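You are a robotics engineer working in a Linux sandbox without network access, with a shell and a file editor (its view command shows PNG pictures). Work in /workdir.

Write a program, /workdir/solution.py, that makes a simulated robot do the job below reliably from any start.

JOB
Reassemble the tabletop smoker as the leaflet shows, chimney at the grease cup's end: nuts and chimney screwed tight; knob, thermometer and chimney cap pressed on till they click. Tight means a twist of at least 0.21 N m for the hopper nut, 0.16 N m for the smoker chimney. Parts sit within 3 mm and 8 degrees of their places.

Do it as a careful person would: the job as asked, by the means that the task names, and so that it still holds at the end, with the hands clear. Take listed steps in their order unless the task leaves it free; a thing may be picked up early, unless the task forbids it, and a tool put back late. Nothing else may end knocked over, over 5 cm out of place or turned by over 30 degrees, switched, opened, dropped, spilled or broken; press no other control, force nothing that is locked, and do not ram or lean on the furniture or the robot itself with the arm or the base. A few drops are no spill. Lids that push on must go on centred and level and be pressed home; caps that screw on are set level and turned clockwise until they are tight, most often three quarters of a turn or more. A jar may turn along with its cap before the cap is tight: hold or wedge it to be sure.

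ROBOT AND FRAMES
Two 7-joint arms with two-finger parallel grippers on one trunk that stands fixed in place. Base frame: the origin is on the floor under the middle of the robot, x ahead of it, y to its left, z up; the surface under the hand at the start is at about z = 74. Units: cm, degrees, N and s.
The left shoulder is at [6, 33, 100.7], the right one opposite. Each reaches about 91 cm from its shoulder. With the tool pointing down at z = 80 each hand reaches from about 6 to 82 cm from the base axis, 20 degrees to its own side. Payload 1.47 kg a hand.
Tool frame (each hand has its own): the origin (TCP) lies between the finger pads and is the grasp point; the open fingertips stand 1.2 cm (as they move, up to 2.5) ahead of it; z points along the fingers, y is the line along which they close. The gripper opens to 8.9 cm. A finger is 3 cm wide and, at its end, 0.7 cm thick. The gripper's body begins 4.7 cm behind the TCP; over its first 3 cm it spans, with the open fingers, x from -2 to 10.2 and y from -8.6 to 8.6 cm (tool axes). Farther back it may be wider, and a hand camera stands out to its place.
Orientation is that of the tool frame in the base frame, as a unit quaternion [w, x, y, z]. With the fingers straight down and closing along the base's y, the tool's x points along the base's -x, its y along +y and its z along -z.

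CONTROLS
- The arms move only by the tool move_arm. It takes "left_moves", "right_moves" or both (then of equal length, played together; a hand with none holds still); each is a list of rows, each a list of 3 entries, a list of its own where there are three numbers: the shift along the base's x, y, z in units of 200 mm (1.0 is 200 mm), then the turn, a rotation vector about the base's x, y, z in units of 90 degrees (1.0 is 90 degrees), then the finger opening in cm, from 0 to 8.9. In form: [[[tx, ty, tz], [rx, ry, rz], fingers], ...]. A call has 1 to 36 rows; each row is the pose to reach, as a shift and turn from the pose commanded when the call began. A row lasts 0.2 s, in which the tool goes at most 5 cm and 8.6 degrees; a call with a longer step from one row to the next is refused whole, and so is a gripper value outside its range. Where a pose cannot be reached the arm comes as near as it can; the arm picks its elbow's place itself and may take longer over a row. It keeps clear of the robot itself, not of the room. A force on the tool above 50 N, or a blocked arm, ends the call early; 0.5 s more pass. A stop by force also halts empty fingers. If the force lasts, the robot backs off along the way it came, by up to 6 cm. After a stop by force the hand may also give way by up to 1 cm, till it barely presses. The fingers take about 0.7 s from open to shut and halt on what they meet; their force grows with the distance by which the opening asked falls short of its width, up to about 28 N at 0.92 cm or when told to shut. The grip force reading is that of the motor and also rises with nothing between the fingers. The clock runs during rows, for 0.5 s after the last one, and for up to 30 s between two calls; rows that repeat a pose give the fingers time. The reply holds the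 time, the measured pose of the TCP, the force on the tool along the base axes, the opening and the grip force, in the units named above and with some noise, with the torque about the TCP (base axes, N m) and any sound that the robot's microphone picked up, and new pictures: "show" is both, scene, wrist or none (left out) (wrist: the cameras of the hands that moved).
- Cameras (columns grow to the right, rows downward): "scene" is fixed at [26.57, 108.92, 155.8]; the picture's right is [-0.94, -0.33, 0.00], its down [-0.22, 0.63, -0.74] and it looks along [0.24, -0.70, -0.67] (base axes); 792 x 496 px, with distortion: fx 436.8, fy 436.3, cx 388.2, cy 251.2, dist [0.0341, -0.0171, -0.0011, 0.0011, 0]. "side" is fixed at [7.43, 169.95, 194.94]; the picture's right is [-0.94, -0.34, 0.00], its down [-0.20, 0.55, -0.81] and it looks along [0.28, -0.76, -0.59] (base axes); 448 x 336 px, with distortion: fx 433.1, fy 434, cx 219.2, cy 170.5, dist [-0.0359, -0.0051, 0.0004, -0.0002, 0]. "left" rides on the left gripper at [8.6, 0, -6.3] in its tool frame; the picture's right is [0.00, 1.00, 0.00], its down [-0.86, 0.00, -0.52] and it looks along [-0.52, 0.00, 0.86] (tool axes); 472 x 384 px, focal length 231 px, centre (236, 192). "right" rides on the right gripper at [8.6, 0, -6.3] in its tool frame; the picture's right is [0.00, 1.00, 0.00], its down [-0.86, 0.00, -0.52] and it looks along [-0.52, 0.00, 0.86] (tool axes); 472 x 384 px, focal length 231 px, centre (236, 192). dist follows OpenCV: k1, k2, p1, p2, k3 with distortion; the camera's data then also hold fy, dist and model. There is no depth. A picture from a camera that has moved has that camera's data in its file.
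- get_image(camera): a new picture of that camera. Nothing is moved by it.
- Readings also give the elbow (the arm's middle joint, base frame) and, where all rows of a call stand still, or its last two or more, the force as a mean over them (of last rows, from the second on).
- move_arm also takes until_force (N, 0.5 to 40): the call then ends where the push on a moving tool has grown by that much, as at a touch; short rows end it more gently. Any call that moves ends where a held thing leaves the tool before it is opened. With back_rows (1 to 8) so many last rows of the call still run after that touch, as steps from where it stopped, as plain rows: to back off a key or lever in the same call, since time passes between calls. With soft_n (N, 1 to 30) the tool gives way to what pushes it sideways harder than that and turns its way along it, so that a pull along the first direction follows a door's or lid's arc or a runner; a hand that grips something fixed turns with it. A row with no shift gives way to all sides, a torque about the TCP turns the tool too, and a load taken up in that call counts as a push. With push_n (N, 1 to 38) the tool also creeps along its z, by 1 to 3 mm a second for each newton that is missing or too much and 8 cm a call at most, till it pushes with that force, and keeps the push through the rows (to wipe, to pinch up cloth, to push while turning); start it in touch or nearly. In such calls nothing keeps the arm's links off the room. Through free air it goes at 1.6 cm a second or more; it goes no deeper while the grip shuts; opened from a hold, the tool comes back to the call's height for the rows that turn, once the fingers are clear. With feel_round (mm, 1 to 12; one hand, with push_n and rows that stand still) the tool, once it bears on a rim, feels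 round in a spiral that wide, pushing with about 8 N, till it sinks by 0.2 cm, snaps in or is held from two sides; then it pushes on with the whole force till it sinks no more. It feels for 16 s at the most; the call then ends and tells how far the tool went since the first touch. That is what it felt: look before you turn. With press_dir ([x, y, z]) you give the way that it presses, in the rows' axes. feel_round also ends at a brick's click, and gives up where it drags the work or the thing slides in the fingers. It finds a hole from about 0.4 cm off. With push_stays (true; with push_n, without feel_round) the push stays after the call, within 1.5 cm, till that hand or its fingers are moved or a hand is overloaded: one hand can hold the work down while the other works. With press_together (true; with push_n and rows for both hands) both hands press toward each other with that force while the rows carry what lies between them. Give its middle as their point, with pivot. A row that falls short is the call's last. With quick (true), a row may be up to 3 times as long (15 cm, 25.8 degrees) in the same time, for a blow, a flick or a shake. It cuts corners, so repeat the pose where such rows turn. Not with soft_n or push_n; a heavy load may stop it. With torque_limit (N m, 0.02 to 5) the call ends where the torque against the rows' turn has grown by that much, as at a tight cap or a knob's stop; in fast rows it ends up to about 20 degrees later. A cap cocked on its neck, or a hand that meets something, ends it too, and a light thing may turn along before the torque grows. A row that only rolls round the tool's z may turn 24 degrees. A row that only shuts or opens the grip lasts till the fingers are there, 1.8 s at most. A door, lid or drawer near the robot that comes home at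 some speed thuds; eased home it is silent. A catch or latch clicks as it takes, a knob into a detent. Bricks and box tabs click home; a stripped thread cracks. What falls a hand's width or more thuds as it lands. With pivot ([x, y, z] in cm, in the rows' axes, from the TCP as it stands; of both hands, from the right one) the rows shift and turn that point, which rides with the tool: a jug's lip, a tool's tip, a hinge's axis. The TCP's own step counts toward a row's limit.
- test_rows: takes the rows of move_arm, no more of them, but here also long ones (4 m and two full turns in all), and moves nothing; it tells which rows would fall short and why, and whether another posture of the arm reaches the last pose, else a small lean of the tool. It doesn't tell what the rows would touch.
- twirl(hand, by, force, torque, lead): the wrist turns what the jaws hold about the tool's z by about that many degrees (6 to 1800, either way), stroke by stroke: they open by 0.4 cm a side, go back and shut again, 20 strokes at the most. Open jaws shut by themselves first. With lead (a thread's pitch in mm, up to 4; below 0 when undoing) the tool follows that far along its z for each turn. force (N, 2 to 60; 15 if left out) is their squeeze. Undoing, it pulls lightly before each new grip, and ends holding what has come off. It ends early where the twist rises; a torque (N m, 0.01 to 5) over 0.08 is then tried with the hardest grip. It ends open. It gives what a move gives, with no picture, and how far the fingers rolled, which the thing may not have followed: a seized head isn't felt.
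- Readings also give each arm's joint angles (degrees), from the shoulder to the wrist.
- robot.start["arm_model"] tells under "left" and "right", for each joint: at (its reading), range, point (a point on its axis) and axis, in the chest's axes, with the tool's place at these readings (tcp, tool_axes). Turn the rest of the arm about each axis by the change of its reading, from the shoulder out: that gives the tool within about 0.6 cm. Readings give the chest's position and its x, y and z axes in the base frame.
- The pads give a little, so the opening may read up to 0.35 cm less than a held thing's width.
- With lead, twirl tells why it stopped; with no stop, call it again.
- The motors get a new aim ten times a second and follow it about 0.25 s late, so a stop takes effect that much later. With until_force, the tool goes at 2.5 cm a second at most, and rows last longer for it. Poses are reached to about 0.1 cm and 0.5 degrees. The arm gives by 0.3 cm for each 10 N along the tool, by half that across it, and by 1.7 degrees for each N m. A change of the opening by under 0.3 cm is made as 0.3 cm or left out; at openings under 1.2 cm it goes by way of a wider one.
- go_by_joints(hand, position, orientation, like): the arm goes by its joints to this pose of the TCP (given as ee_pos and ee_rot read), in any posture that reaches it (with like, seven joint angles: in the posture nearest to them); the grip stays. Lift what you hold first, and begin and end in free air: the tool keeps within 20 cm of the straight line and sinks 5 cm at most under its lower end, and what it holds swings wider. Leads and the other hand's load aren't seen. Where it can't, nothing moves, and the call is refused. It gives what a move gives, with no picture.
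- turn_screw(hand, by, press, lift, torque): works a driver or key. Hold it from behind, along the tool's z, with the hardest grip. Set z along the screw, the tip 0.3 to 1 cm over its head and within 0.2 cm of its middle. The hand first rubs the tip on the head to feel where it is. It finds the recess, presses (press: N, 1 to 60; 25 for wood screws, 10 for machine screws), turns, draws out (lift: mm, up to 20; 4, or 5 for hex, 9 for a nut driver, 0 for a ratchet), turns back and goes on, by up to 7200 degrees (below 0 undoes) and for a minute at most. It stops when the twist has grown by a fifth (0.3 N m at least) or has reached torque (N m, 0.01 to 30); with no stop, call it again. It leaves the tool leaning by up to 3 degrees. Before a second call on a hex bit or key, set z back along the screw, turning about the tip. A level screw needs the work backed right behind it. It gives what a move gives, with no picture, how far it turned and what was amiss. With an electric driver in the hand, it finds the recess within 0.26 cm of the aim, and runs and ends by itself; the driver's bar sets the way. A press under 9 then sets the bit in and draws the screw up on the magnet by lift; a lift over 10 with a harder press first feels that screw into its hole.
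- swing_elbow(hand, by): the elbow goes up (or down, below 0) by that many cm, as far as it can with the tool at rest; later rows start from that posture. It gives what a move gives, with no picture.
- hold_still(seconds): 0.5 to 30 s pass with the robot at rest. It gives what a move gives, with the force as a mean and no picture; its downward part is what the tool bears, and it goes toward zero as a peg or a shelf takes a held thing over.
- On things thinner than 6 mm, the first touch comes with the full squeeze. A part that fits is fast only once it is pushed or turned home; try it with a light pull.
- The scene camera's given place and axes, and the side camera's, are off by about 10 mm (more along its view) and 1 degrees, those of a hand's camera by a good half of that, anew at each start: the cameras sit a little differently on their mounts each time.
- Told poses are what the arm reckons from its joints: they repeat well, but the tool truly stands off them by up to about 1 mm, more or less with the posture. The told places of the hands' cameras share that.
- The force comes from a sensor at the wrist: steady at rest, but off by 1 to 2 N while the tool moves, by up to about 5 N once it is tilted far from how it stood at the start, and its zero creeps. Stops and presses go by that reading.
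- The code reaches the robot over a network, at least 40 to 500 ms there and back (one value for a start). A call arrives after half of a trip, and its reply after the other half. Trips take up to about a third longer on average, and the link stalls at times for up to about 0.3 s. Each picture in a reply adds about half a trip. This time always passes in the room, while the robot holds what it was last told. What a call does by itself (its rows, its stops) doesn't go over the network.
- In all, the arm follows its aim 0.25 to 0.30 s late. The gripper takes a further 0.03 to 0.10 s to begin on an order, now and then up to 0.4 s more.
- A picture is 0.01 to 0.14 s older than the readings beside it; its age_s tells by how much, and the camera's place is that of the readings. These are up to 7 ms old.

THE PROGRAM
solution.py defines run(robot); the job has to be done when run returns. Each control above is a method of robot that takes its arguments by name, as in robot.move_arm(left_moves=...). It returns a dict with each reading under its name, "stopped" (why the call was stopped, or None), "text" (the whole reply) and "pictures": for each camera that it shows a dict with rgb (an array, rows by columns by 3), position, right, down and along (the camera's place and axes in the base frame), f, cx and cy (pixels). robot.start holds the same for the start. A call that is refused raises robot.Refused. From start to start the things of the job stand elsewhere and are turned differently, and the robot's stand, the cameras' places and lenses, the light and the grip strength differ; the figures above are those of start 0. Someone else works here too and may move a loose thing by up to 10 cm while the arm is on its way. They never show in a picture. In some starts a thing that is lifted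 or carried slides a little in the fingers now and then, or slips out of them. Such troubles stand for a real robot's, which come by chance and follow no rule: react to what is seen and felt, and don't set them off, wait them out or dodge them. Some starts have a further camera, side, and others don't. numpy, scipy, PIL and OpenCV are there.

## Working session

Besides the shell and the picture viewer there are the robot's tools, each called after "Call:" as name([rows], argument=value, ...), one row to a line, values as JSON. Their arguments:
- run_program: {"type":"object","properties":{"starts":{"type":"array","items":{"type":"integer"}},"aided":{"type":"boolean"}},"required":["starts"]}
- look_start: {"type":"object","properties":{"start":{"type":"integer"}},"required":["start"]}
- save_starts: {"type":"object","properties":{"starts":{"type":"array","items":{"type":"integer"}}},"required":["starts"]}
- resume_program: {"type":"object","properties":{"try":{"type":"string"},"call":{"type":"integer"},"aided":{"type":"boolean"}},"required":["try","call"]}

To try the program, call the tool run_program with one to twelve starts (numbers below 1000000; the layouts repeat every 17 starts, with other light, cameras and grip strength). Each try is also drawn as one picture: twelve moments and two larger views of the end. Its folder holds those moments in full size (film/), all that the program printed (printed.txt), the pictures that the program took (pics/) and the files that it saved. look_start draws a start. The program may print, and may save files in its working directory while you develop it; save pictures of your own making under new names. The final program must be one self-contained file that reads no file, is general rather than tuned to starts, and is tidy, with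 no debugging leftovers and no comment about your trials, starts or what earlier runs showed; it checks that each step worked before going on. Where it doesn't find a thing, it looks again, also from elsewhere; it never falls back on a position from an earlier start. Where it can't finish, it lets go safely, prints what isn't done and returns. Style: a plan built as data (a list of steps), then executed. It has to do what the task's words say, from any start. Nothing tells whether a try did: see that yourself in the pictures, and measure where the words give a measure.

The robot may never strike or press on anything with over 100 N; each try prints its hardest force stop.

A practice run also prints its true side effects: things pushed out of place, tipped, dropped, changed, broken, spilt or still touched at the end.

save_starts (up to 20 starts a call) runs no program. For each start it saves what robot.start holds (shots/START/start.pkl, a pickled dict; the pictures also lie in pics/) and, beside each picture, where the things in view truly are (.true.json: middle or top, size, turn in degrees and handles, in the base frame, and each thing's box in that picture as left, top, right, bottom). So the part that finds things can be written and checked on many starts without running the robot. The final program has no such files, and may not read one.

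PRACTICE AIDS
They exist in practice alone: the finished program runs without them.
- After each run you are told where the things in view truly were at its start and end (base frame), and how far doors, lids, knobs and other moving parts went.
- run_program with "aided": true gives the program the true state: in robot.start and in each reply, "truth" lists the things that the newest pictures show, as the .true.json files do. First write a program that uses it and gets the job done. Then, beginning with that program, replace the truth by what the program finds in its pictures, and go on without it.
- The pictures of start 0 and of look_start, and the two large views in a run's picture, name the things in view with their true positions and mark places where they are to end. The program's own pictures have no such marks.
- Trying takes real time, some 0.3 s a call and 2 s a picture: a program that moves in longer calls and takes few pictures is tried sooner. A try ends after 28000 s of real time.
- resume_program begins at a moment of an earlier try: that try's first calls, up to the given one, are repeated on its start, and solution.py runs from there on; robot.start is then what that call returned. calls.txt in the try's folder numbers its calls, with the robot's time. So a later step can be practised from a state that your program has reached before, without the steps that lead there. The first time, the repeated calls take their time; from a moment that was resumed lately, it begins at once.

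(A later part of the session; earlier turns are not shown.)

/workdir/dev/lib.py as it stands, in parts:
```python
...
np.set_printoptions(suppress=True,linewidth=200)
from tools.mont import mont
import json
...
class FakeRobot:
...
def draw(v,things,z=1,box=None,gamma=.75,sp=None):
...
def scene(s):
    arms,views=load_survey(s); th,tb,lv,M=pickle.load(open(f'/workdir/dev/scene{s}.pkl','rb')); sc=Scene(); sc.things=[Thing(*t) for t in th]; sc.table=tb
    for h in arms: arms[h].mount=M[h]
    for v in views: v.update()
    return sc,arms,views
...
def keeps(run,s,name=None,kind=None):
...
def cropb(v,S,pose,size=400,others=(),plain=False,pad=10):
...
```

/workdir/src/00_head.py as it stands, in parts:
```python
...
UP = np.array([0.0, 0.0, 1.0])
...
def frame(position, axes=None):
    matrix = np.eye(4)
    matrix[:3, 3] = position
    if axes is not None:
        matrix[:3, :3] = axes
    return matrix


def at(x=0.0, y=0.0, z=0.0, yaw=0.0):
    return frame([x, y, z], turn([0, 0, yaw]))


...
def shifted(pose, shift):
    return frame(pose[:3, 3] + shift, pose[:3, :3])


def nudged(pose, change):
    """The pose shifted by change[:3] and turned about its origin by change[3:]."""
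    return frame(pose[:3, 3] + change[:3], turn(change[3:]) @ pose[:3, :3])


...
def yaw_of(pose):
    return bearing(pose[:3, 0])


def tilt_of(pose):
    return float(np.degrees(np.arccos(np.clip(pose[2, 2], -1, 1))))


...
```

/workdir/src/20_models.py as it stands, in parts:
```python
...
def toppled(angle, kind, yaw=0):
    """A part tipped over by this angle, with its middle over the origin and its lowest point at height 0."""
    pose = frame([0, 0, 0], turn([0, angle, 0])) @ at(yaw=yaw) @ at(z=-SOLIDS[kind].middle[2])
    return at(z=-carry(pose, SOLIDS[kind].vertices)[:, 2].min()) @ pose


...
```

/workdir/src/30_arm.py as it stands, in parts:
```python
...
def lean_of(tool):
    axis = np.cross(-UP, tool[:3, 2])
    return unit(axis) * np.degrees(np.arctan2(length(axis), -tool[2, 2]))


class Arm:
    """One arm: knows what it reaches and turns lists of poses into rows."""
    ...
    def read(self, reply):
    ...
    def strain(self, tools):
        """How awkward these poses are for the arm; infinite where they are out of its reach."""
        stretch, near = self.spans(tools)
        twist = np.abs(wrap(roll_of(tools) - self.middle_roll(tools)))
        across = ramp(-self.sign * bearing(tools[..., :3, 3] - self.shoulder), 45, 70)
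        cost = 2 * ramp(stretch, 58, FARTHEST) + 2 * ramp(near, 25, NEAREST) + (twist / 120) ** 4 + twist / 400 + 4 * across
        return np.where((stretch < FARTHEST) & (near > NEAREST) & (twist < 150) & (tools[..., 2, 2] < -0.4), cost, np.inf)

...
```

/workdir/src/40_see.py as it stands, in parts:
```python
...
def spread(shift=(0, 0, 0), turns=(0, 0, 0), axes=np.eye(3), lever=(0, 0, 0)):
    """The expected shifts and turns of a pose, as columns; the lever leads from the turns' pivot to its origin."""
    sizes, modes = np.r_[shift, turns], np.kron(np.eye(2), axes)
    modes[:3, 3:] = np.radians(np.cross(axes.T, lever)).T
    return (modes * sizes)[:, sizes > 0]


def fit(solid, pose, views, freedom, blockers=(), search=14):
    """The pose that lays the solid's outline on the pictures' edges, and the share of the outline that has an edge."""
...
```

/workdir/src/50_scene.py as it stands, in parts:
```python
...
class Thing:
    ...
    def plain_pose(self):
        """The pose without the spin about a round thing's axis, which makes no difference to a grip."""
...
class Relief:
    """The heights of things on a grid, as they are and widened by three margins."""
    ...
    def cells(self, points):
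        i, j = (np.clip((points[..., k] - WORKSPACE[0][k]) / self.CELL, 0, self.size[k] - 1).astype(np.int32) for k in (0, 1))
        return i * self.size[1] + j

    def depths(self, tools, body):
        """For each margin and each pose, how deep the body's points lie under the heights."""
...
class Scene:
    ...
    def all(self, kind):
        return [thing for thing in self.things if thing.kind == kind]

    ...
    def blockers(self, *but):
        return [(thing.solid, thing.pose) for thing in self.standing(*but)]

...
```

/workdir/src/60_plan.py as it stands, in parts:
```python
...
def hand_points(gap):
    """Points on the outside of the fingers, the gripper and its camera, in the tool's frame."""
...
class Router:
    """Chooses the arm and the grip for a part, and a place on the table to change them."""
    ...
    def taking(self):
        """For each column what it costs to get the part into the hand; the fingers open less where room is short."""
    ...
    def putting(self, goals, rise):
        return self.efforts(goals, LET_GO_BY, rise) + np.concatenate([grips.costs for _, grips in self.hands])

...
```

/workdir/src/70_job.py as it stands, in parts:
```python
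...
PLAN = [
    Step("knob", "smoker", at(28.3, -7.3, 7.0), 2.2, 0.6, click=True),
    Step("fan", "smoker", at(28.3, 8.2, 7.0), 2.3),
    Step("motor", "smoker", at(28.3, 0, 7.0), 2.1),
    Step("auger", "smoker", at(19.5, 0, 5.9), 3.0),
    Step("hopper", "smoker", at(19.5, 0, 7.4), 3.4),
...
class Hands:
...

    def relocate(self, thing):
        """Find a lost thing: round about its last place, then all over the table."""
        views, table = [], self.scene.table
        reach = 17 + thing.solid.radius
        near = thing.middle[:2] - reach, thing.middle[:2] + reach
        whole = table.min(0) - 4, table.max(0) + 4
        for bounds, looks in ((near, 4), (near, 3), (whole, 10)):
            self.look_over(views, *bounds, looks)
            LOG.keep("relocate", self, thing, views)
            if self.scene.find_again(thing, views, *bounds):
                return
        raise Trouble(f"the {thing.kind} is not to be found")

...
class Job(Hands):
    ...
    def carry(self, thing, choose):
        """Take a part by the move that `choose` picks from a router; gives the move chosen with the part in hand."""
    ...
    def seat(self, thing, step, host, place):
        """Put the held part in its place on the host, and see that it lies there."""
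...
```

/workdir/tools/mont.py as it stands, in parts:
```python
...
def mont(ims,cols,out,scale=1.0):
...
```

View /workdir/v/a.png

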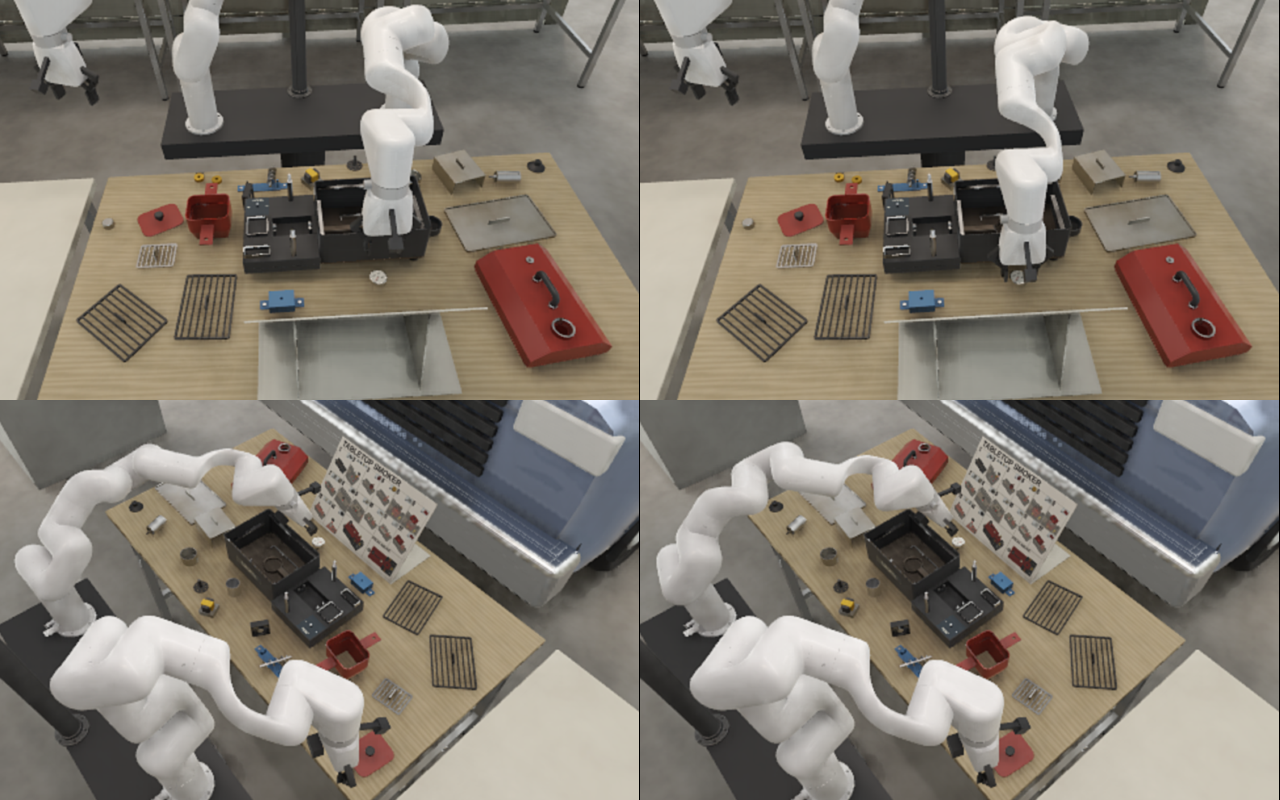

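```bash
cd /workdir && for s in 36 40 41 46 49 47 37; do echo == $s; grep '^#' runs/014_start$s/log.txt | grep -i 'auger\|take fan\|FIND fan\|FOUND.*fan' | cut -c1-200 | uniq | head -12; done
cat > dev/t.py <<'E'
from dev.lib import *
def why(s,kind,name='check',idx=-1):
    Ks=[K for K in keeps('014',s) if K.name in('check','survey','relocate') and not any(t.seated and t.kind=='hopper' for t in K.scene.things) and (K.thing is None or K.thing.kind!='hopper')]; K=Ks[idx]; sc=K.scene
    rb=FakeRobot(read(f'runs/014_start{s}')[0][2]); arms=[Arm(rb,h) for h in('left','right')]
    th=sc.all(kind)[0]; R=Router(sc,arms,th); step=[p for p in PLAN if p.kind==kind][0]; host=sc.all('smoker')[0]
    goals=[host.pose@step.seat@at(yaw=a) for a in (0,180)]
    print(s,kind,K.name,K.thing and K.thing.kind,th.pose[:3,3].round(2),'yaw %.0f tilt %.0f'%(yaw_of(th.pose),tilt_of(th.plain_pose)),'taking',R.taking().min(),'putting',R.putting(goals,step.rise).min(), 'level',sc.level)
    own=Relief([(th.solid,th.pose)])
    for arm,g in R.hands:
        tools=th.plain_pose@g.tools; body=hand_points(g.width+.7); d=R.relief.depths(tools,body)[0]; o=own.depths(tools,body)[0]; st=arm.strain(tools)
        k=np.argmin(np.maximum(d+.1,0)+np.maximum(o,0)+100*np.isinf(st)); p=carry(tools[k],body); dd=R.relief.maps[0][R.relief.cells(p)]-p[:,2]
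        print('   ',arm.side,g.width,'lean',lean_of(tools[k]).round(),'d %.2f own %.2f st %.1f'%(d[k],o[k],st[k]),'worst point',body[dd.argmax()].round(1),p[dd.argmax()].round(1))
why(36,'auger');why(40,'auger');why(41,'auger');why(46,'fan');why(49,'fan')
E
python -m dev.t
```

```text
== 36
# FOUND [('nut', 0.76), ('cap', 0.74), ('fan', 0.67), ('nut', 0.67), ('plate', 0.63), ('motor', 0.56), ('chimney', 0.56), ('knob', 0.51), ('thermometer', 0.47), ('cup', 0.49), ('pot', 0.45)]
# FOUND [('auger', 0.62)]
# take fan right tilt 8 cost 5.0
# take fan right tilt 13 cost 5.7
# TROUBLE no arm can bring the auger to its place
# GAVEUP auger no arm can bring the auger to its place
== 40
# FOUND [('cap', 0.68), ('fan', 0.63), ('nut', 0.6), ('cup', 0.6), ('chimney', 0.57), ('nut', 0.55), ('plate', 0.62), ('motor', 0.45), ('thermometer', 0.39), ('knob', 0.4), ('pot', 0.37)]
# FOUND [('auger', 0.24)]
# FOUND [('cap', 0.68), ('fan', 0.67), ('nut', 0.6), ('cup', 0.6), ('chimney', 0.57), ('nut', 0.55), ('plate', 0.62), ('motor', 0.45), ('thermometer', 0.39), ('pot', 0.38), ('knob', 0.4)]
# FOUND [('auger', 0.24)]
# FOUND [('cap', 0.68), ('fan', 0.67), ('nut', 0.6), ('cup', 0.6), ('chimney', 0.57), ('nut', 0.55), ('plate', 0.62), ('motor', 0.45), ('thermometer', 0.39), ('pot', 0.38), ('knob', 0.4)]
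# FOUND [('auger', 0.24)]
# take fan left tilt 25 cost 6.8
# TROUBLE no arm can bring the auger to its place
# GAVEUP auger no arm can bring the auger to its place
== 41
# FOUND [('nut', 0.62), ('nut', 0.59), ('fan', 0.54), ('cap', 0.48), ('plate', 0.47), ('cup', 0.45), ('knob', 0.41), ('motor', 0.4), ('thermometer', 0.37), ('pot', 0.4), ('chimney', 0.35)]
# FOUND [('auger', 0.19)]
# FOUND [('nut', 0.6), ('fan', 0.56), ('nut', 0.53), ('cap', 0.48), ('plate', 0.45), ('cup', 0.45), ('knob', 0.41), ('motor', 0.4), ('thermometer', 0.37), ('pot', 0.4), ('chimney', 0.34)]
# FOUND [('auger', 0.17)]
# FOUND [('nut', 0.6), ('fan', 0.56), ('nut', 0.53), ('cap', 0.48), ('plate', 0.45), ('cup', 0.45), ('knob', 0.41), ('motor', 0.4), ('thermometer', 0.37), ('pot', 0.4), ('chimney', 0.34)]
# FOUND [('auger', 0.17)]
# take fan left tilt 25 cost 6.8
# take fan right tilt 6 cost 2.2
# take fan right tilt 5 cost 1.5
# take fan right tilt 6 cost 1.6
# TROUBLE no arm can bring the auger to its place
# GAVEUP auger no arm can bring the auger to its place
== 46
# FOUND [('cap', 0.72), ('nut', 0.71), ('nut', 0.68), ('plate', 0.64), ('fan', 0.63), ('knob', 0.56), ('chimney', 0.52), ('motor', 0.49), ('thermometer', 0.49), ('cup', 0.44), ('pot', 0.37)]
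# FOUND [('auger', 0.53)]
# take auger left tilt 8 cost 5.7
# REFINE auger score 0.49 moved [-0.07 -0.61  0.68] at [43.87 12.9  75.38]
# SLIDE auger [ 0.03  0.06 -0.02  0.   -0.06  0.  ] [ 0.01  0.05 -0.01  0.   -0.04  0.  ]
# SEAT auger short 0.05 [-0.4  0.2 -0.1]
# REFINE auger score 0.57 moved [0.07 0.07 0.01] at [70.14 -0.49 80.  ]
# CHECK auger [0.06 0.04 0.06] [-0.5 -0.   0.1]
== 49
# FOUND [('nut', 0.76), ('nut', 0.76), ('fan', 0.7), ('plate', 0.69), ('cap', 0.68), ('motor', 0.6), ('cup', 0.58), ('pot', 0.6), ('knob', 0.54), ('thermometer', 0.49), ('chimney', 0.41)]
# FOUND [('auger', 0.59)]
# take fan right tilt 30 cost 4.6
# FIND fan [(0.64, array([35.2, -4.7, 75. ]), 90, False)]
# take auger right tilt 7 cost 9.4
# REFINE auger score 0.53 moved [-0.08 -0.07  0.  ] at [ 32.35 -19.89  75.55]
# SLIDE auger [ 0.   -0.12  0.04 -0.   -0.39 -0.  ] [-0.01 -0.1   0.07  0.   -0.65  0.  ]
# SEAT auger short -0.01 [-0.7 -0.2  0.7]
# REFINE auger score 0.52 moved [ 0.13  0.02 -0.07] at [ 55.15 -10.57  79.81]
# CHECK auger [ 0.05 -0.04 -0.07] [-0.1  0.  -0.1]
== 47
# FOUND [('fan', 0.65), ('cap', 0.63), ('nut', 0.63), ('plate', 0.63), ('nut', 0.61), ('motor', 0.53), ('cup', 0.53), ('knob', 0.47), ('pot', 0.43), ('chimney', 0.41), ('thermometer', 0.36)]
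# FOUND [('auger', 0.53)]
# take fan left tilt 0 cost 3.7
# take fan left tilt 0 cost 4.2
# take auger right tilt 15 cost 9.3
# REFINE auger score 0.50 moved [-0.32  0.1   0.14] at [ 26.09 -14.34  75.56]
# TROUBLE the fingers did not close on the auger
# FIND auger [(0.53, array([ 26.4, -14.3,  75.6]), 37, False)]
# take auger right tilt 1 cost 9.5
# REFINE auger score 0.48 moved [-0.21 -0.06 -0.04] at [ 26.21 -14.4   75.55]
# TROUBLE the fingers did not close on the auger
# FIND auger [(0.57, array([ 26.4, -14.4,  75.7]), 52, False)]
== 37
# FOUND [('nut', 0.76), ('nut', 0.76), ('fan', 0.72), ('motor', 0.71), ('cap', 0.7), ('plate', 0.63), ('knob', 0.57), ('chimney', 0.52), ('cup', 0.52), ('thermometer', 0.45), ('pot', 0.43)]
# FOUND [('auger', 0.56)]
# take fan right tilt 0 cost 3.5
# take auger right tilt 9 cost 6.5
# REFINE auger score 0.59 moved [ 0.06 -0.    0.16] at [ 44.24 -19.34  75.65]
# TROUBLE the auger slipped out of the fingers
# FIND auger [(0.53, array([ 43.9, -20.9,  75.5]), 6, False)]
# take auger right tilt 8 cost 7.4
# REFINE auger score 0.52 moved [-0.55  0.02  0.08] at [ 43.33 -20.91  75.61]
# TROUBLE the fingers met something on their way down to the auger
# FIND auger [(0.6, array([ 43.7, -20.9,  75.6]), 42, False)]
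# take auger right tilt 8 cost 10.4
36 auger check motor [ 45.64 -10.54  75.45] yaw 1 tilt 5 taking inf putting 2.241745419580316 level 74.09928007261976
    left 2.48 lean [  1. -41.   0.] d 0.15 own -0.77 st 0.6 worst point [-1.6  2.   0.5] [ 44.2 -12.6  76.2]
    right 2.48 lean [  1. -41.   0.] d 0.15 own -0.77 st 0.1 worst point [-1.6  2.   0.5] [ 44.2 -12.6  76.2]
40 auger check motor [98.82 14.72 75.42] yaw 90 tilt 2 taking inf putting 1.851613740333311 level 73.88770184500902
    left 2.48 lean [23.  0. -0.] d 27.39 own -0.78 st inf worst point [1.5 2.  2.5] [96.8 13.9 74.8]
    right 2.48 lean [23.  0. -0.] d 27.39 own -0.78 st inf worst point [1.5 2.  2.5] [96.8 13.9 74.8]
41 auger check motor [25.93 30.72 74.99] yaw 91 tilt 4 taking inf putting 1.841303402864788 level 73.97436249169961
    left 2.48 lean [26.  1. -0.] d 2.51 own -0.37 st 0.7 worst point [ 0.  -2.3  2.5] [28.2 31.4 75. ]
    right 2.48 lean [26.  1. -0.] d 2.51 own -0.37 st 5.2 worst point [ 0.  -2.3  2.5] [28.2 31.4 75. ]
46 fan check auger [53.02  5.51 74.04] yaw 77 tilt 0 taking 0.12797534891131582 putting inf level 74.04465185371123
    left 2.0 lean [ 0. -0.  0.] d -3.26 own -3.26 st 0.3 worst point [-1.5  1.8  2.5] [51.7  7.4 77.3]
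    right 2.0 lean [ 0. -0.  0.] d -3.26 own -3.26 st 2.0 worst point [-1.5  1.8  2.5] [51.7  7.4 77.3]
49 fan check auger [35.25 -4.74 74.98] yaw 152 tilt 90 taking inf putting 0.8104805627265321 level 73.9866607529064
    left 2.0 lean [-90.  -3.   0.] d 4.47 own 4.47 st inf worst point [-1.6  5.4 -5. ] [39.1  6.  69.5]
    left 5.55 lean [18. -9.  0.] d 1.61 own -0.43 st 1.1 worst point [ 1.6 -3.5  0. ] [39.1 -5.  76.3]
    right 2.0 lean [-90.  -3.   0.] d 4.47 own 4.47 st inf worst point [-1.6  5.4 -5. ] [39.1  6.  69.5]
    right 5.55 lean [18. -9.  0.] d 1.61 own -0.43 st 2.7 worst point [ 1.6 -3.5  0. ] [39.1 -5.  76.3]
```

```bash
cd /workdir && grep -oh 'stopped in row [0-9]* ([a-z]* hand): .*' runs/014*/log.txt | sed 's/row [0-9]* ([a-z]* hand)//' | sort | uniq -c | sort -rn | cut -c1-250; cat > dev/t.py <<'E'
from dev.lib import *
for s in (45,34,50):
    calls=[(n,k,d) for n,k,d in read(f'runs/014_start{s}') if n!='keep' and isinstance(d,dict)]
    for h in ('left','right'):
        cmd=None; out=[]; out2=[]; prev=None
        for n,k,d in calls:
            P=frame(d[h+'_ee_pos'],Rotation.from_quat(np.roll(d[h+'_ee_rot'],-1)).as_matrix())
            if cmd is None: cmd=P
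            if h+'_moves' in k:
                t,r,_=k[h+'_moves'][-1]; ch=np.r_[np.array(t)*20,np.array(r)*90]
                if d['stopped'] or 'push_n' in k or 'stopped' in d['text']: cmd=P; since=0
                else:
                    cmd=nudged(cmd,ch); e=P[:3,3]-cmd[:3,3]; e2=P[:3,3]-nudged(prev,ch)[:3,3]; out.append(e); out2.append(e2)
            elif k.get('hand')==h: cmd=P
            prev=P
        out=np.array(out); out2=np.array(out2)
        print(s,h,len(out),'vs accumulated cmd: rms',np.sqrt((out**2).mean(0)).round(3),'vs measured+row',np.sqrt((out2**2).mean(0)).round(3),'mean',out2.mean(0).round(3),'lag1',[round(np.corrcoef(out2[1:,i],out2[:-1,i])[0,1],2) for i in range(3)])
E
python -m dev.t; grep -n 'def play' -A14 old/30_arm.py; python -c "import mujoco"
```

```text
    532 stopped in : the force on the tool changed by as much as was asked; the commanded pose now lies on the row's line, as far along as the tool got
     11 stopped in : the held thing left the tool; the commanded pose is now the measured one
      9 stopped in : it sank and bears again, or is held from two sides; the commanded pose is now the measured one
      5 stopped in : the torque grew by the amount asked; the commanded pose is now the measured one
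45 left 404 vs accumulated cmd: rms [0.067 0.066 0.086] vs measured+row [0.049 0.059 0.056] mean [-0.006  0.003 -0.004] lag1 [np.float64(-0.23), np.float64(-0.36), np.float64(-0.17)]
45 right 525 vs accumulated cmd: rms [0.061 0.062 0.107] vs measured+row [0.045 0.053 0.065] mean [-0.002 -0.001 -0.002] lag1 [np.float64(-0.37), np.float64(-0.3), np.float64(-0.25)]
34 left 63 vs accumulated cmd: rms [0.053 0.057 0.611] vs measured+row [0.06  0.076 0.354] mean [-0.003  0.003 -0.044] lag1 [np.float64(-0.43), np.float64(-0.67), np.float64(-0.0)]
34 right 281 vs accumulated cmd: rms [0.059 0.067 0.138] vs measured+row [0.057 0.051 0.068] mean [-0.008 -0.005 -0.006] lag1 [np.float64(0.14), np.float64(-0.21), np.float64(-0.08)]
50 left 28 vs accumulated cmd: rms [0.045 0.051 0.044] vs measured+row [0.049 0.063 0.061] mean [-0.001 -0.001 -0.004] lag1 [np.float64(-0.33), np.float64(-0.58), np.float64(-0.55)]
50 right 314 vs accumulated cmd: rms [0.067 0.097 0.21 ] vs measured+row [0.052 0.068 0.098] mean [-0.007 -0.004 -0.009] lag1 [np.float64(-0.27), np.float64(-0.0), np.float64(-0.19)]grep: old/30_arm.py: No such file or directory
```

```bash
cd /workdir && for s in 45 47; do grep '^# \(STROKE\|CREEP\|SCREW\)' runs/014_start$s/log.txt | tail -n 28 | cut -c3-90 | head -n 25; done; python - <<'E'
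import re
t=0;last=0;n=0;ln=0;out=[]
for l in open('runs/014_start45/log.txt'):
    m=re.match(r'(\d+) .*time_s: ([\d.]+)',l)
    if m: t=float(m[2]); n=int(m[1])
    m=re.match(r'# (take \w+|SCREW \w+|FIND|HEMMED)',l)
    if m: out.append('%.0fs/%d %s'%(t-last,n-ln,m[1])); last=t; ln=n
print(' | '.join(out))
E
awk '/# take guard/,/# take cover/' runs/014_start45/log.txt | sed 's/| wrist_force.*//' | cut -c1-150
```

```text
STROKE 16 True 170 [0.2 0.4 0.5] 0.00 z 0.00 [0.02 0.02]
STROKE 17 True 170 [ 0.4 -0.6  3.1] 0.02 z 0.00 [0.02 0.02]
STROKE 18 True 170 [-0.1  0.1 -0. ] 0.00 z 0.00 [0.02 0.02]
STROKE 19 True 170 [ 0.2  0.  -0.3] 0.00 z 0.00 [0.02 0.02]
STROKE 20 True 170 [ 1.  -0.6  2.7] 0.02 z 0.00 [0.02 0.02]
STROKE 21 True 171 [-0.2 -0.5  2.2] 0.01 z 0.00 [0.03 0.02]
STROKE 22 True 170 [ 0.2  0.  -0.1] 0.01 z 0.00 [0.03 0.01]
STROKE 23 True 170 [ 0.2 -0.1 -0.1] 0.00 z 0.00 [0.03 0.01]
STROKE 24 True 171 [-0.5  1.4  2.7] 0.02 z 0.00 [0.03 0.01]
SCREW nut right span 170 tilt 0 high 0.67
STROKE 0 True 170 [2.7 1.4 1.4] 0.03 z 0.67 [0. 0.]
STROKE 1 True 170 [ 2.8  2.  -0.3] 0.04 z 0.61 [0.02 0.01]
STROKE 2 True 171 [-1.7  1.7  2.5] 0.04 z 0.55 [0.04 0.02]
STROKE 3 True 170 [-1.2 -0.3 -0.1] 0.02 z 0.49 [0.03 0.04]
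STROKE 4 True 170 [-1.8 -1.8  3.1] 0.04 z 0.43 [0.02 0.03]
STROKE 5 True 170 [ 1.  -2.  -0.2] 0.03 z 0.37 [0.01 0.02]
STROKE 6 True 171 [3.1 0.8 1.3] 0.04 z 0.31 [0.01 0.01]
STROKE 7 True 171 [ 3.4  1.  -0. ] 0.03 z 0.25 [0.04 0.01]
STROKE 8 True 170 [-0.2  0.2  2.7] 0.03 z 0.19 [0.06 0.02]
STROKE 9 True 171 [-2.2 -1.8 -0.1] 0.05 z 0.13 [0.06 0.02]
STROKE 10 True 170 [-3.4 -1.8  2.3] 0.04 z 0.07 [0.04 0.01]
STROKE 11 True 170 [-2.7 -1.8  0.2] 0.01 z 0.02 [ 0.02 -0.  ]
STROKE 12 False 135 [ 0.9  0.5 -0.3] -0.14 z 0.00 [ 0.   -0.02]
CREEP 0.21
CREEP 0.30
SCREW nut right span 170 tilt 0 high 0.80
STROKE 0 True 169 [-0.5 -0.2  0.1] -0.01 z 0.80 [0. 0.]
STROKE 1 True 169 [-2.   0.3  1.8] 0.02 z 0.74 [-0. -0.]
STROKE 2 True 170 [-4.5 -1.   0.6] 0.02 z 0.68 [-0.02  0.  ]
STROKE 3 True 170 [-0.3  0.4  0.3] -0.01 z 0.62 [-0.05 -0.01]
STROKE 4 True 170 [-0.1 -0.4  2.7] 0.02 z 0.56 [-0.05 -0.  ]
STROKE 5 True 170 [-0.1 -0.   0.2] 0.00 z 0.51 [-0.05 -0.01]
STROKE 6 True 170 [1.8 1.7 3.1] 0.02 z 0.45 [-0.05 -0.01]
STROKE 7 True 170 [ 3.1  2.4 -0. ] 0.03 z 0.39 [-0.04  0.  ]
STROKE 8 True 171 [2.3 2.7 1.8] 0.03 z 0.33 [-0.02  0.02]
STROKE 9 True 170 [-0.2  0.2  0.1] -0.03 z 0.27 [-0.    0.04]
STROKE 10 True 170 [-4.2 -2.   2.3] 0.02 z 0.21 [-0.    0.04]
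STROKE 11 True 170 [-3.8 -2.6  0.9] 0.03 z 0.15 [-0.03  0.03]
STROKE 12 False 142 [-0.2  0.4  0.7] -0.16 z 0.09 [-0.06  0.01]
CREEP 0.17
CREEP 0.23
CREEP 0.21
CREEP 0.28
SCREW nut right span 170 tilt 0 high 0.80
STROKE 0 True 171 [-2.2 -1.8 -0. ] 0.03 z 0.80 [0. 0.]
STROKE 1 True 170 [-2.7 -1.9  0.8] 0.02 z 0.74 [-0.02 -0.01]
STROKE 2 True 170 [-0.4 -0.6  0.5] 0.02 z 0.68 [-0.03 -0.03]
STROKE 3 True 171 [-2.6  2.1  2.3] 0.03 z 0.62 [-0.04 -0.03]
STROKE 4 True 171 [ 0.4  0.7 -0.1] -0.02 z 0.57 [-0.05 -0.02]
STROKE 5 True 170 [1.2 0.6 2.8] 0.02 z 0.51 [-0.05 -0.01]
57s/35 HEMMED | 0s/0 take thermometer | 69s/20 take knob | 127s/64 take fan | 46s/24 take motor | 44s/24 take auger | 52s/25 take hopper | 42s/23 take nut | 36s/21 FIND | 0s/0 take nut | 48s/27 SCREW nut | 183s/56 SCREW nut | 184s/56 SCREW nut | 184s/56 take nut | 33s/20 SCREW nut | 102s/34 take guard | 45s/23 take cover | 45s/23 take cup | 51s/26 take pot | 42s/24 take plate | 45s/24 take baffle | 239s/117 take baffle | 53s/26 take pan | 159s/77 FIND | 8s/2 take grate | 53s/25 take grate | 50s/26 take grate | 55s/23 take grate | 67s/25 take hood | 49s/24 take thermometer | 48s/23 take chimney | 43s/19 take chimney | 25s/14 FIND | 0s/0 take chimney | 47s/19 take chimney | 42s/25 SCREW chimney
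# take guard right tilt 0 cost 0.2
486 [2110] move_arm {'right_moves': 8, 'quick': True} time_s: 1212.3 | ee_pos: [55.53, -56.72, 86.07] 
487 [2111] move_arm {'right_moves': 2, 'show': 'wrist'} time_s: 1213.3 | ee_pos: [55.43, -56.72, 86.1] 
488 [2112] move_arm {'right_moves': 2, 'quick': True} time_s: 1214.7 | ee_pos: [60.91, -54.48, 83.07] 
489 [2114] move_arm {'right_moves': 2, 'show': 'wrist'} time_s: 1215.7 | ee_pos: [60.9, -54.48, 83.07] 
# REFINE guard score 0.64 moved [ 0.12  0.06 -0.01] at [ 61.08 -54.46  75.16]
490 [2116] move_arm {'right_moves': 4} time_s: 1217.4 | ee_pos: [61.14, -54.51, 83.08] 
491 [2120] move_arm {'right_moves': 14, 'until_force': 7} time_s: 1220.9 | ee_pos: [61.06, -54.44, 77.01] 
492 [2122] move_arm {'right_moves': 1} time_s: 1222.0 | ee_pos: [61.06, -54.46, 77.11] 
493 [2124] move_arm {'right_moves': 2, 'show': 'wrist'} time_s: 1223.0 | ee_pos: [61.06, -54.47, 77.11] 
# gap 0.40 of 0.39 force [0.1  0.   0.43]
494 [2126] move_arm {'right_moves': 5, 'until_force': 15} time_s: 1224.9 | ee_pos: [61.08, -54.48, 79.07] 
495 [2132] move_arm {'right_moves': 18, 'quick': False} time_s: 1229.2 | ee_pos: [53.93, -10.62, 97.53] 
496 [2134] move_arm {'right_moves': 2, 'show': 'wrist'} time_s: 1230.3 | ee_pos: [53.95, -10.65, 97.55] 
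497 [2137] move_arm {'right_moves': 3, 'quick': False} time_s: 1231.7 | ee_pos: [60.07, -10.59, 94.91] 
498 [2138] move_arm {'right_moves': 1, 'until_force': 7} time_s: 1232.5 | ee_pos: [59.96, -10.59, 94.62] 
499 [2140] move_arm {'right_moves': 2, 'show': 'wrist'} time_s: 1233.6 | ee_pos: [59.96, -10.61, 94.63] 
# SLIDE guard [-0.01  0.04 -0.04 -0.    0.06  0.  ] [-0.03  0.01 -0.07  0.    0.22 -0.  ]
# HOST hopper edges 0.65 [-0.06  0.07  0.01] tilt 0
500 [2144] move_arm {'right_moves': 4} time_s: 1235.8 | ee_pos: [59.89, -10.53, 94.6] 
501 [2145] move_arm {'right_moves': 1, 'until_force': 7} time_s: 1236.6 | ee_pos: [60.0, -10.46, 94.58] 
502 [2157] move_arm {'right_moves': 35, 'until_force': 4} time_s: 1243.9 | ee_pos: [59.95, -10.57, 90.6] 
# SEAT guard short 0.02 [-0.3  0.  -0.4]
503 [2159] move_arm {'right_moves': 2} time_s: 1245.2 | ee_pos: [59.94, -10.57, 90.6] 
504 [2161] move_arm {'right_moves': 4} time_s: 1246.6 | ee_pos: [59.97, -10.53, 93.09] 
505 [2163] move_arm {'right_moves': 4, 'quick': True} time_s: 1248.9 | ee_pos: [53.92, -10.57, 99.48] 
506 [2165] move_arm {'right_moves': 2, 'show': 'wrist'} time_s: 1250.8 | ee_pos: [53.93, -10.6, 99.6] 
507 [2167] move_arm {'right_moves': 2, 'quick': True} time_s: 1252.8 | ee_pos: [59.97, -10.5, 96.71] 
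508 [2169] move_arm {'right_moves': 2, 'show': 'wrist'} time_s: 1254.6 | ee_pos: [59.97, -10.5, 96.59] 
# REFINE guard score 0.58 moved [ 0.02 -0.02 -0.04] at [ 59.98 -10.59  88.66]
# CHECK guard [ 0.03 -0.06 -0.02] [ 0.1  0.6 -0.1]
# take cover right tilt 0 cost 0.1
```

```bash
cd /workdir && sed -i 's/^from tools.mont import mont$/from tools.mont import mont as _mont\ndef mont(ims,cols,out="v\/a.png",scale=1.0): _mont(ims,cols,out,scale)/' dev/lib.py && cat > dev/t.py <<'E'
from dev.lib import *
ims=[]
for K in keeps('014',45,'take','nut')[:2]:
    for v in K.views: ims.append(cropb(v,K.thing.solid,K.thing.pose,300,plain=True))
for K in keeps('014',47,'take','knob')[:1]+keeps('014',34,'take','knob')[:1]+keeps('014',45,'take','fan')[:1]+keeps('014',46,'take','motor')[:1]:
    for v in K.views: ims.append(cropb(v,K.thing.solid,K.thing.pose,300,plain=True))
K=keeps('014',49,'relocate','fan')[0]; p=at(35.25,-4.74,74,152)@toppled(90,'fan',90)
for v in K.views: ims.append(cropb(v,K.thing.solid,p,300,plain=True,pad=20))
for K in keeps('014',45,'take','chimney')[0:3:2]:
    for v in K.views: ims.append(cropb(v,K.thing.solid,K.thing.pose,300,pad=25))
mont(ims,4)
E
python -m dev.t
```

```text
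(no output)
```

View /workdir/v/a.png

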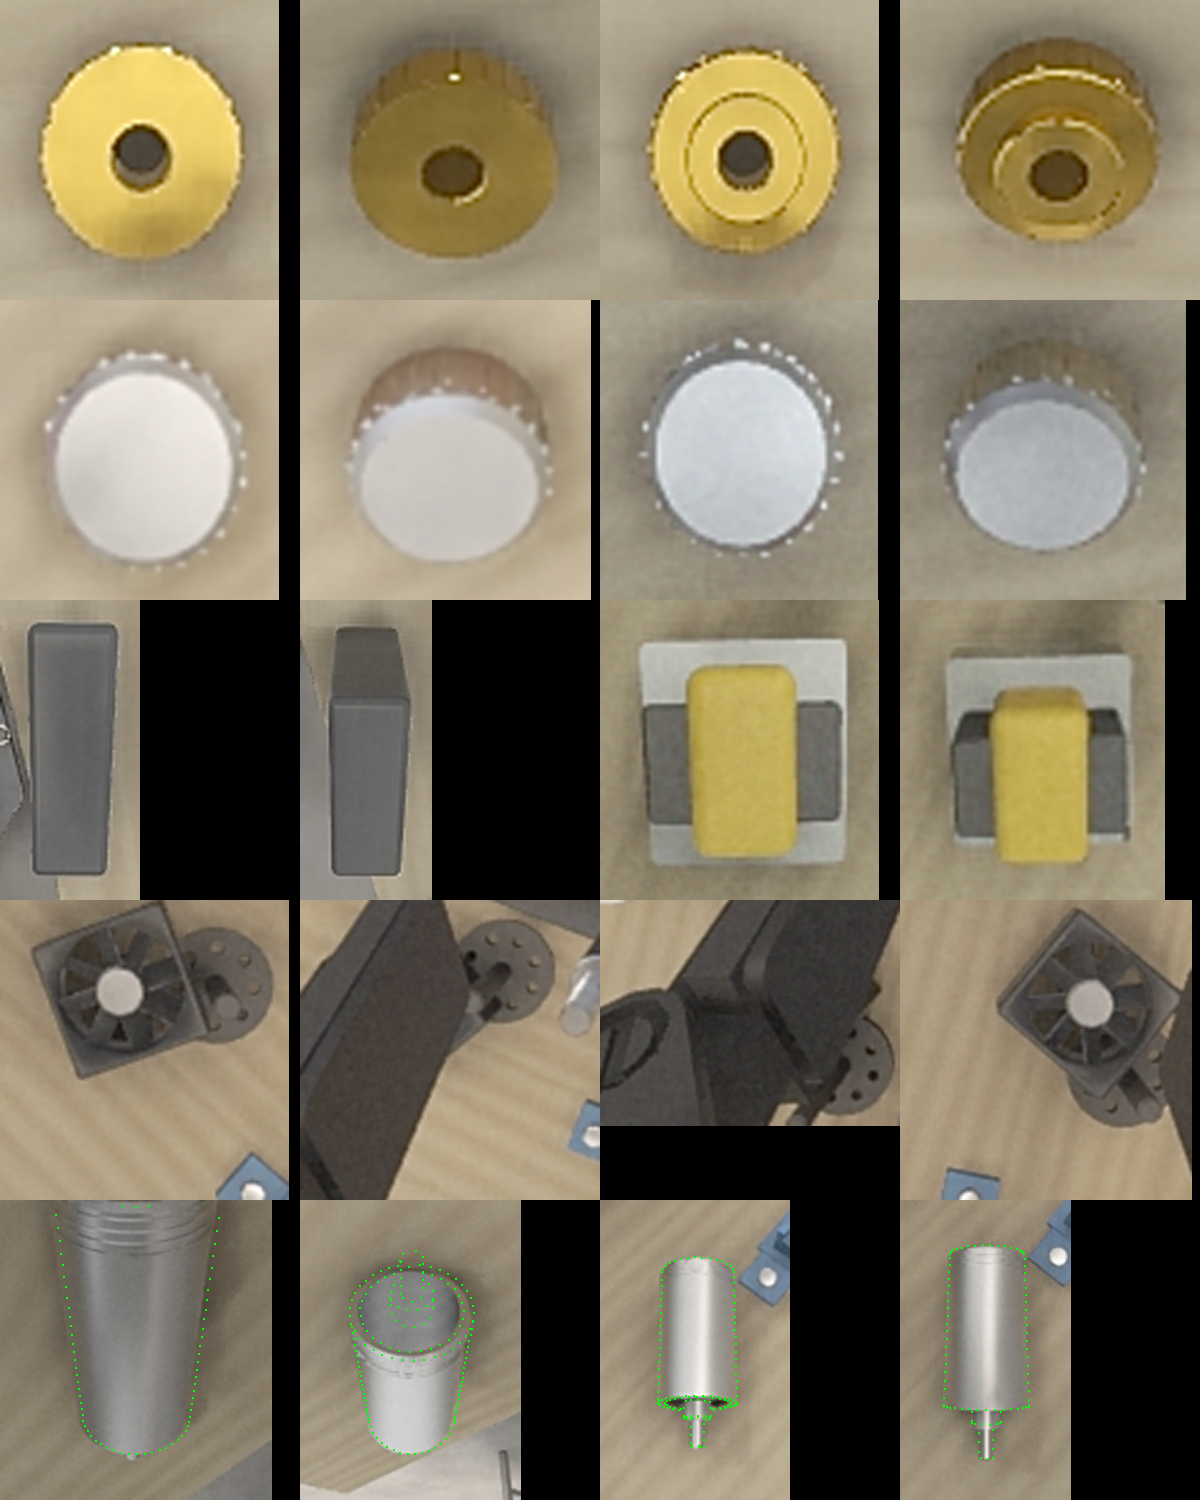

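```bash
cd /workdir && cat > dev/t.py <<'E'
from dev.lib import *
ims=[]
for kind in('baffle','pan'):
    G=keeps('014',45,'grip',kind)[0]; S=G.thing.solid
    ims.append(draw(G.views[0],[(S,G.views[0].tool@G.hold)],1)); 
    for K in keeps('014',45,'seat',kind)[:2]:
        for v in K.views[:]:
            sc=[]
            for dz in np.arange(-.2,1.3,.1):
                p,e=fit(S,shifted(v.tool@G.hold,-dz*UP),[v],spread((.03,.03,.04),(.5,.5,.2)),K.scene.blockers(K.thing),0); sc.append('%.1f:%.2f'%(dz,e))
            print(kind,' '.join(sc))
        ims.append(draw(v,[(S,v.tool@G.hold)],1))
mont(ims,3)
E
python -m dev.t
```

```text
baffle -0.2:0.17 -0.1:0.19 0.0:0.19 0.1:0.32 0.2:0.35 0.3:0.35 0.4:0.47 0.5:0.46 0.6:0.44 0.7:0.53 0.8:0.54 0.9:0.49 1.0:0.44 1.1:0.39 1.2:0.35
baffle -0.2:0.16 -0.1:0.16 0.0:0.17 0.1:0.28 0.2:0.28 0.3:0.43 0.4:0.49 0.5:0.54 0.6:0.49 0.7:0.60 0.8:0.61 0.9:0.57 1.0:0.50 1.1:0.46 1.2:0.40
baffle -0.2:0.18 -0.1:0.19 0.0:0.32 0.1:0.33 0.2:0.38 0.3:0.44 0.4:0.48 0.5:0.51 0.6:0.53 0.7:0.54 0.8:0.56 0.9:0.53 1.0:0.39 1.1:0.35 1.2:0.30
baffle -0.2:0.17 -0.1:0.16 0.0:0.17 0.1:0.18 0.2:0.29 0.3:0.42 0.4:0.46 0.5:0.57 0.6:0.55 0.7:0.58 0.8:0.58 0.9:0.57 1.0:0.47 1.1:0.39 1.2:0.34
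pan -0.2:0.15 -0.1:0.15 0.0:0.13 0.1:0.14 0.2:0.14 0.3:0.21 0.4:0.45 0.5:0.45 0.6:0.50 0.7:0.57 0.8:0.52 0.9:0.48 1.0:0.42 1.1:0.46 1.2:0.44
pan -0.2:0.29 -0.1:0.48 0.0:0.49 0.1:0.61 0.2:0.69 0.3:0.60 0.4:0.66 0.5:0.52 0.6:0.45 0.7:0.46 0.8:0.44 0.9:0.37 1.0:0.43 1.1:0.46 1.2:0.43
pan -0.2:0.15 -0.1:0.15 0.0:0.14 0.1:0.13 0.2:0.28 0.3:0.48 0.4:0.48 0.5:0.51 0.6:0.57 0.7:0.54 0.8:0.42 0.9:0.43 1.0:0.46 1.1:0.42 1.2:0.46
pan -0.2:0.15 -0.1:0.25 0.0:0.32 0.1:0.32 0.2:0.60 0.3:0.61 0.4:0.64 0.5:0.49 0.6:0.61 0.7:0.54 0.8:0.54 0.9:0.42 1.0:0.46 1.1:0.44 1.2:0.38
```

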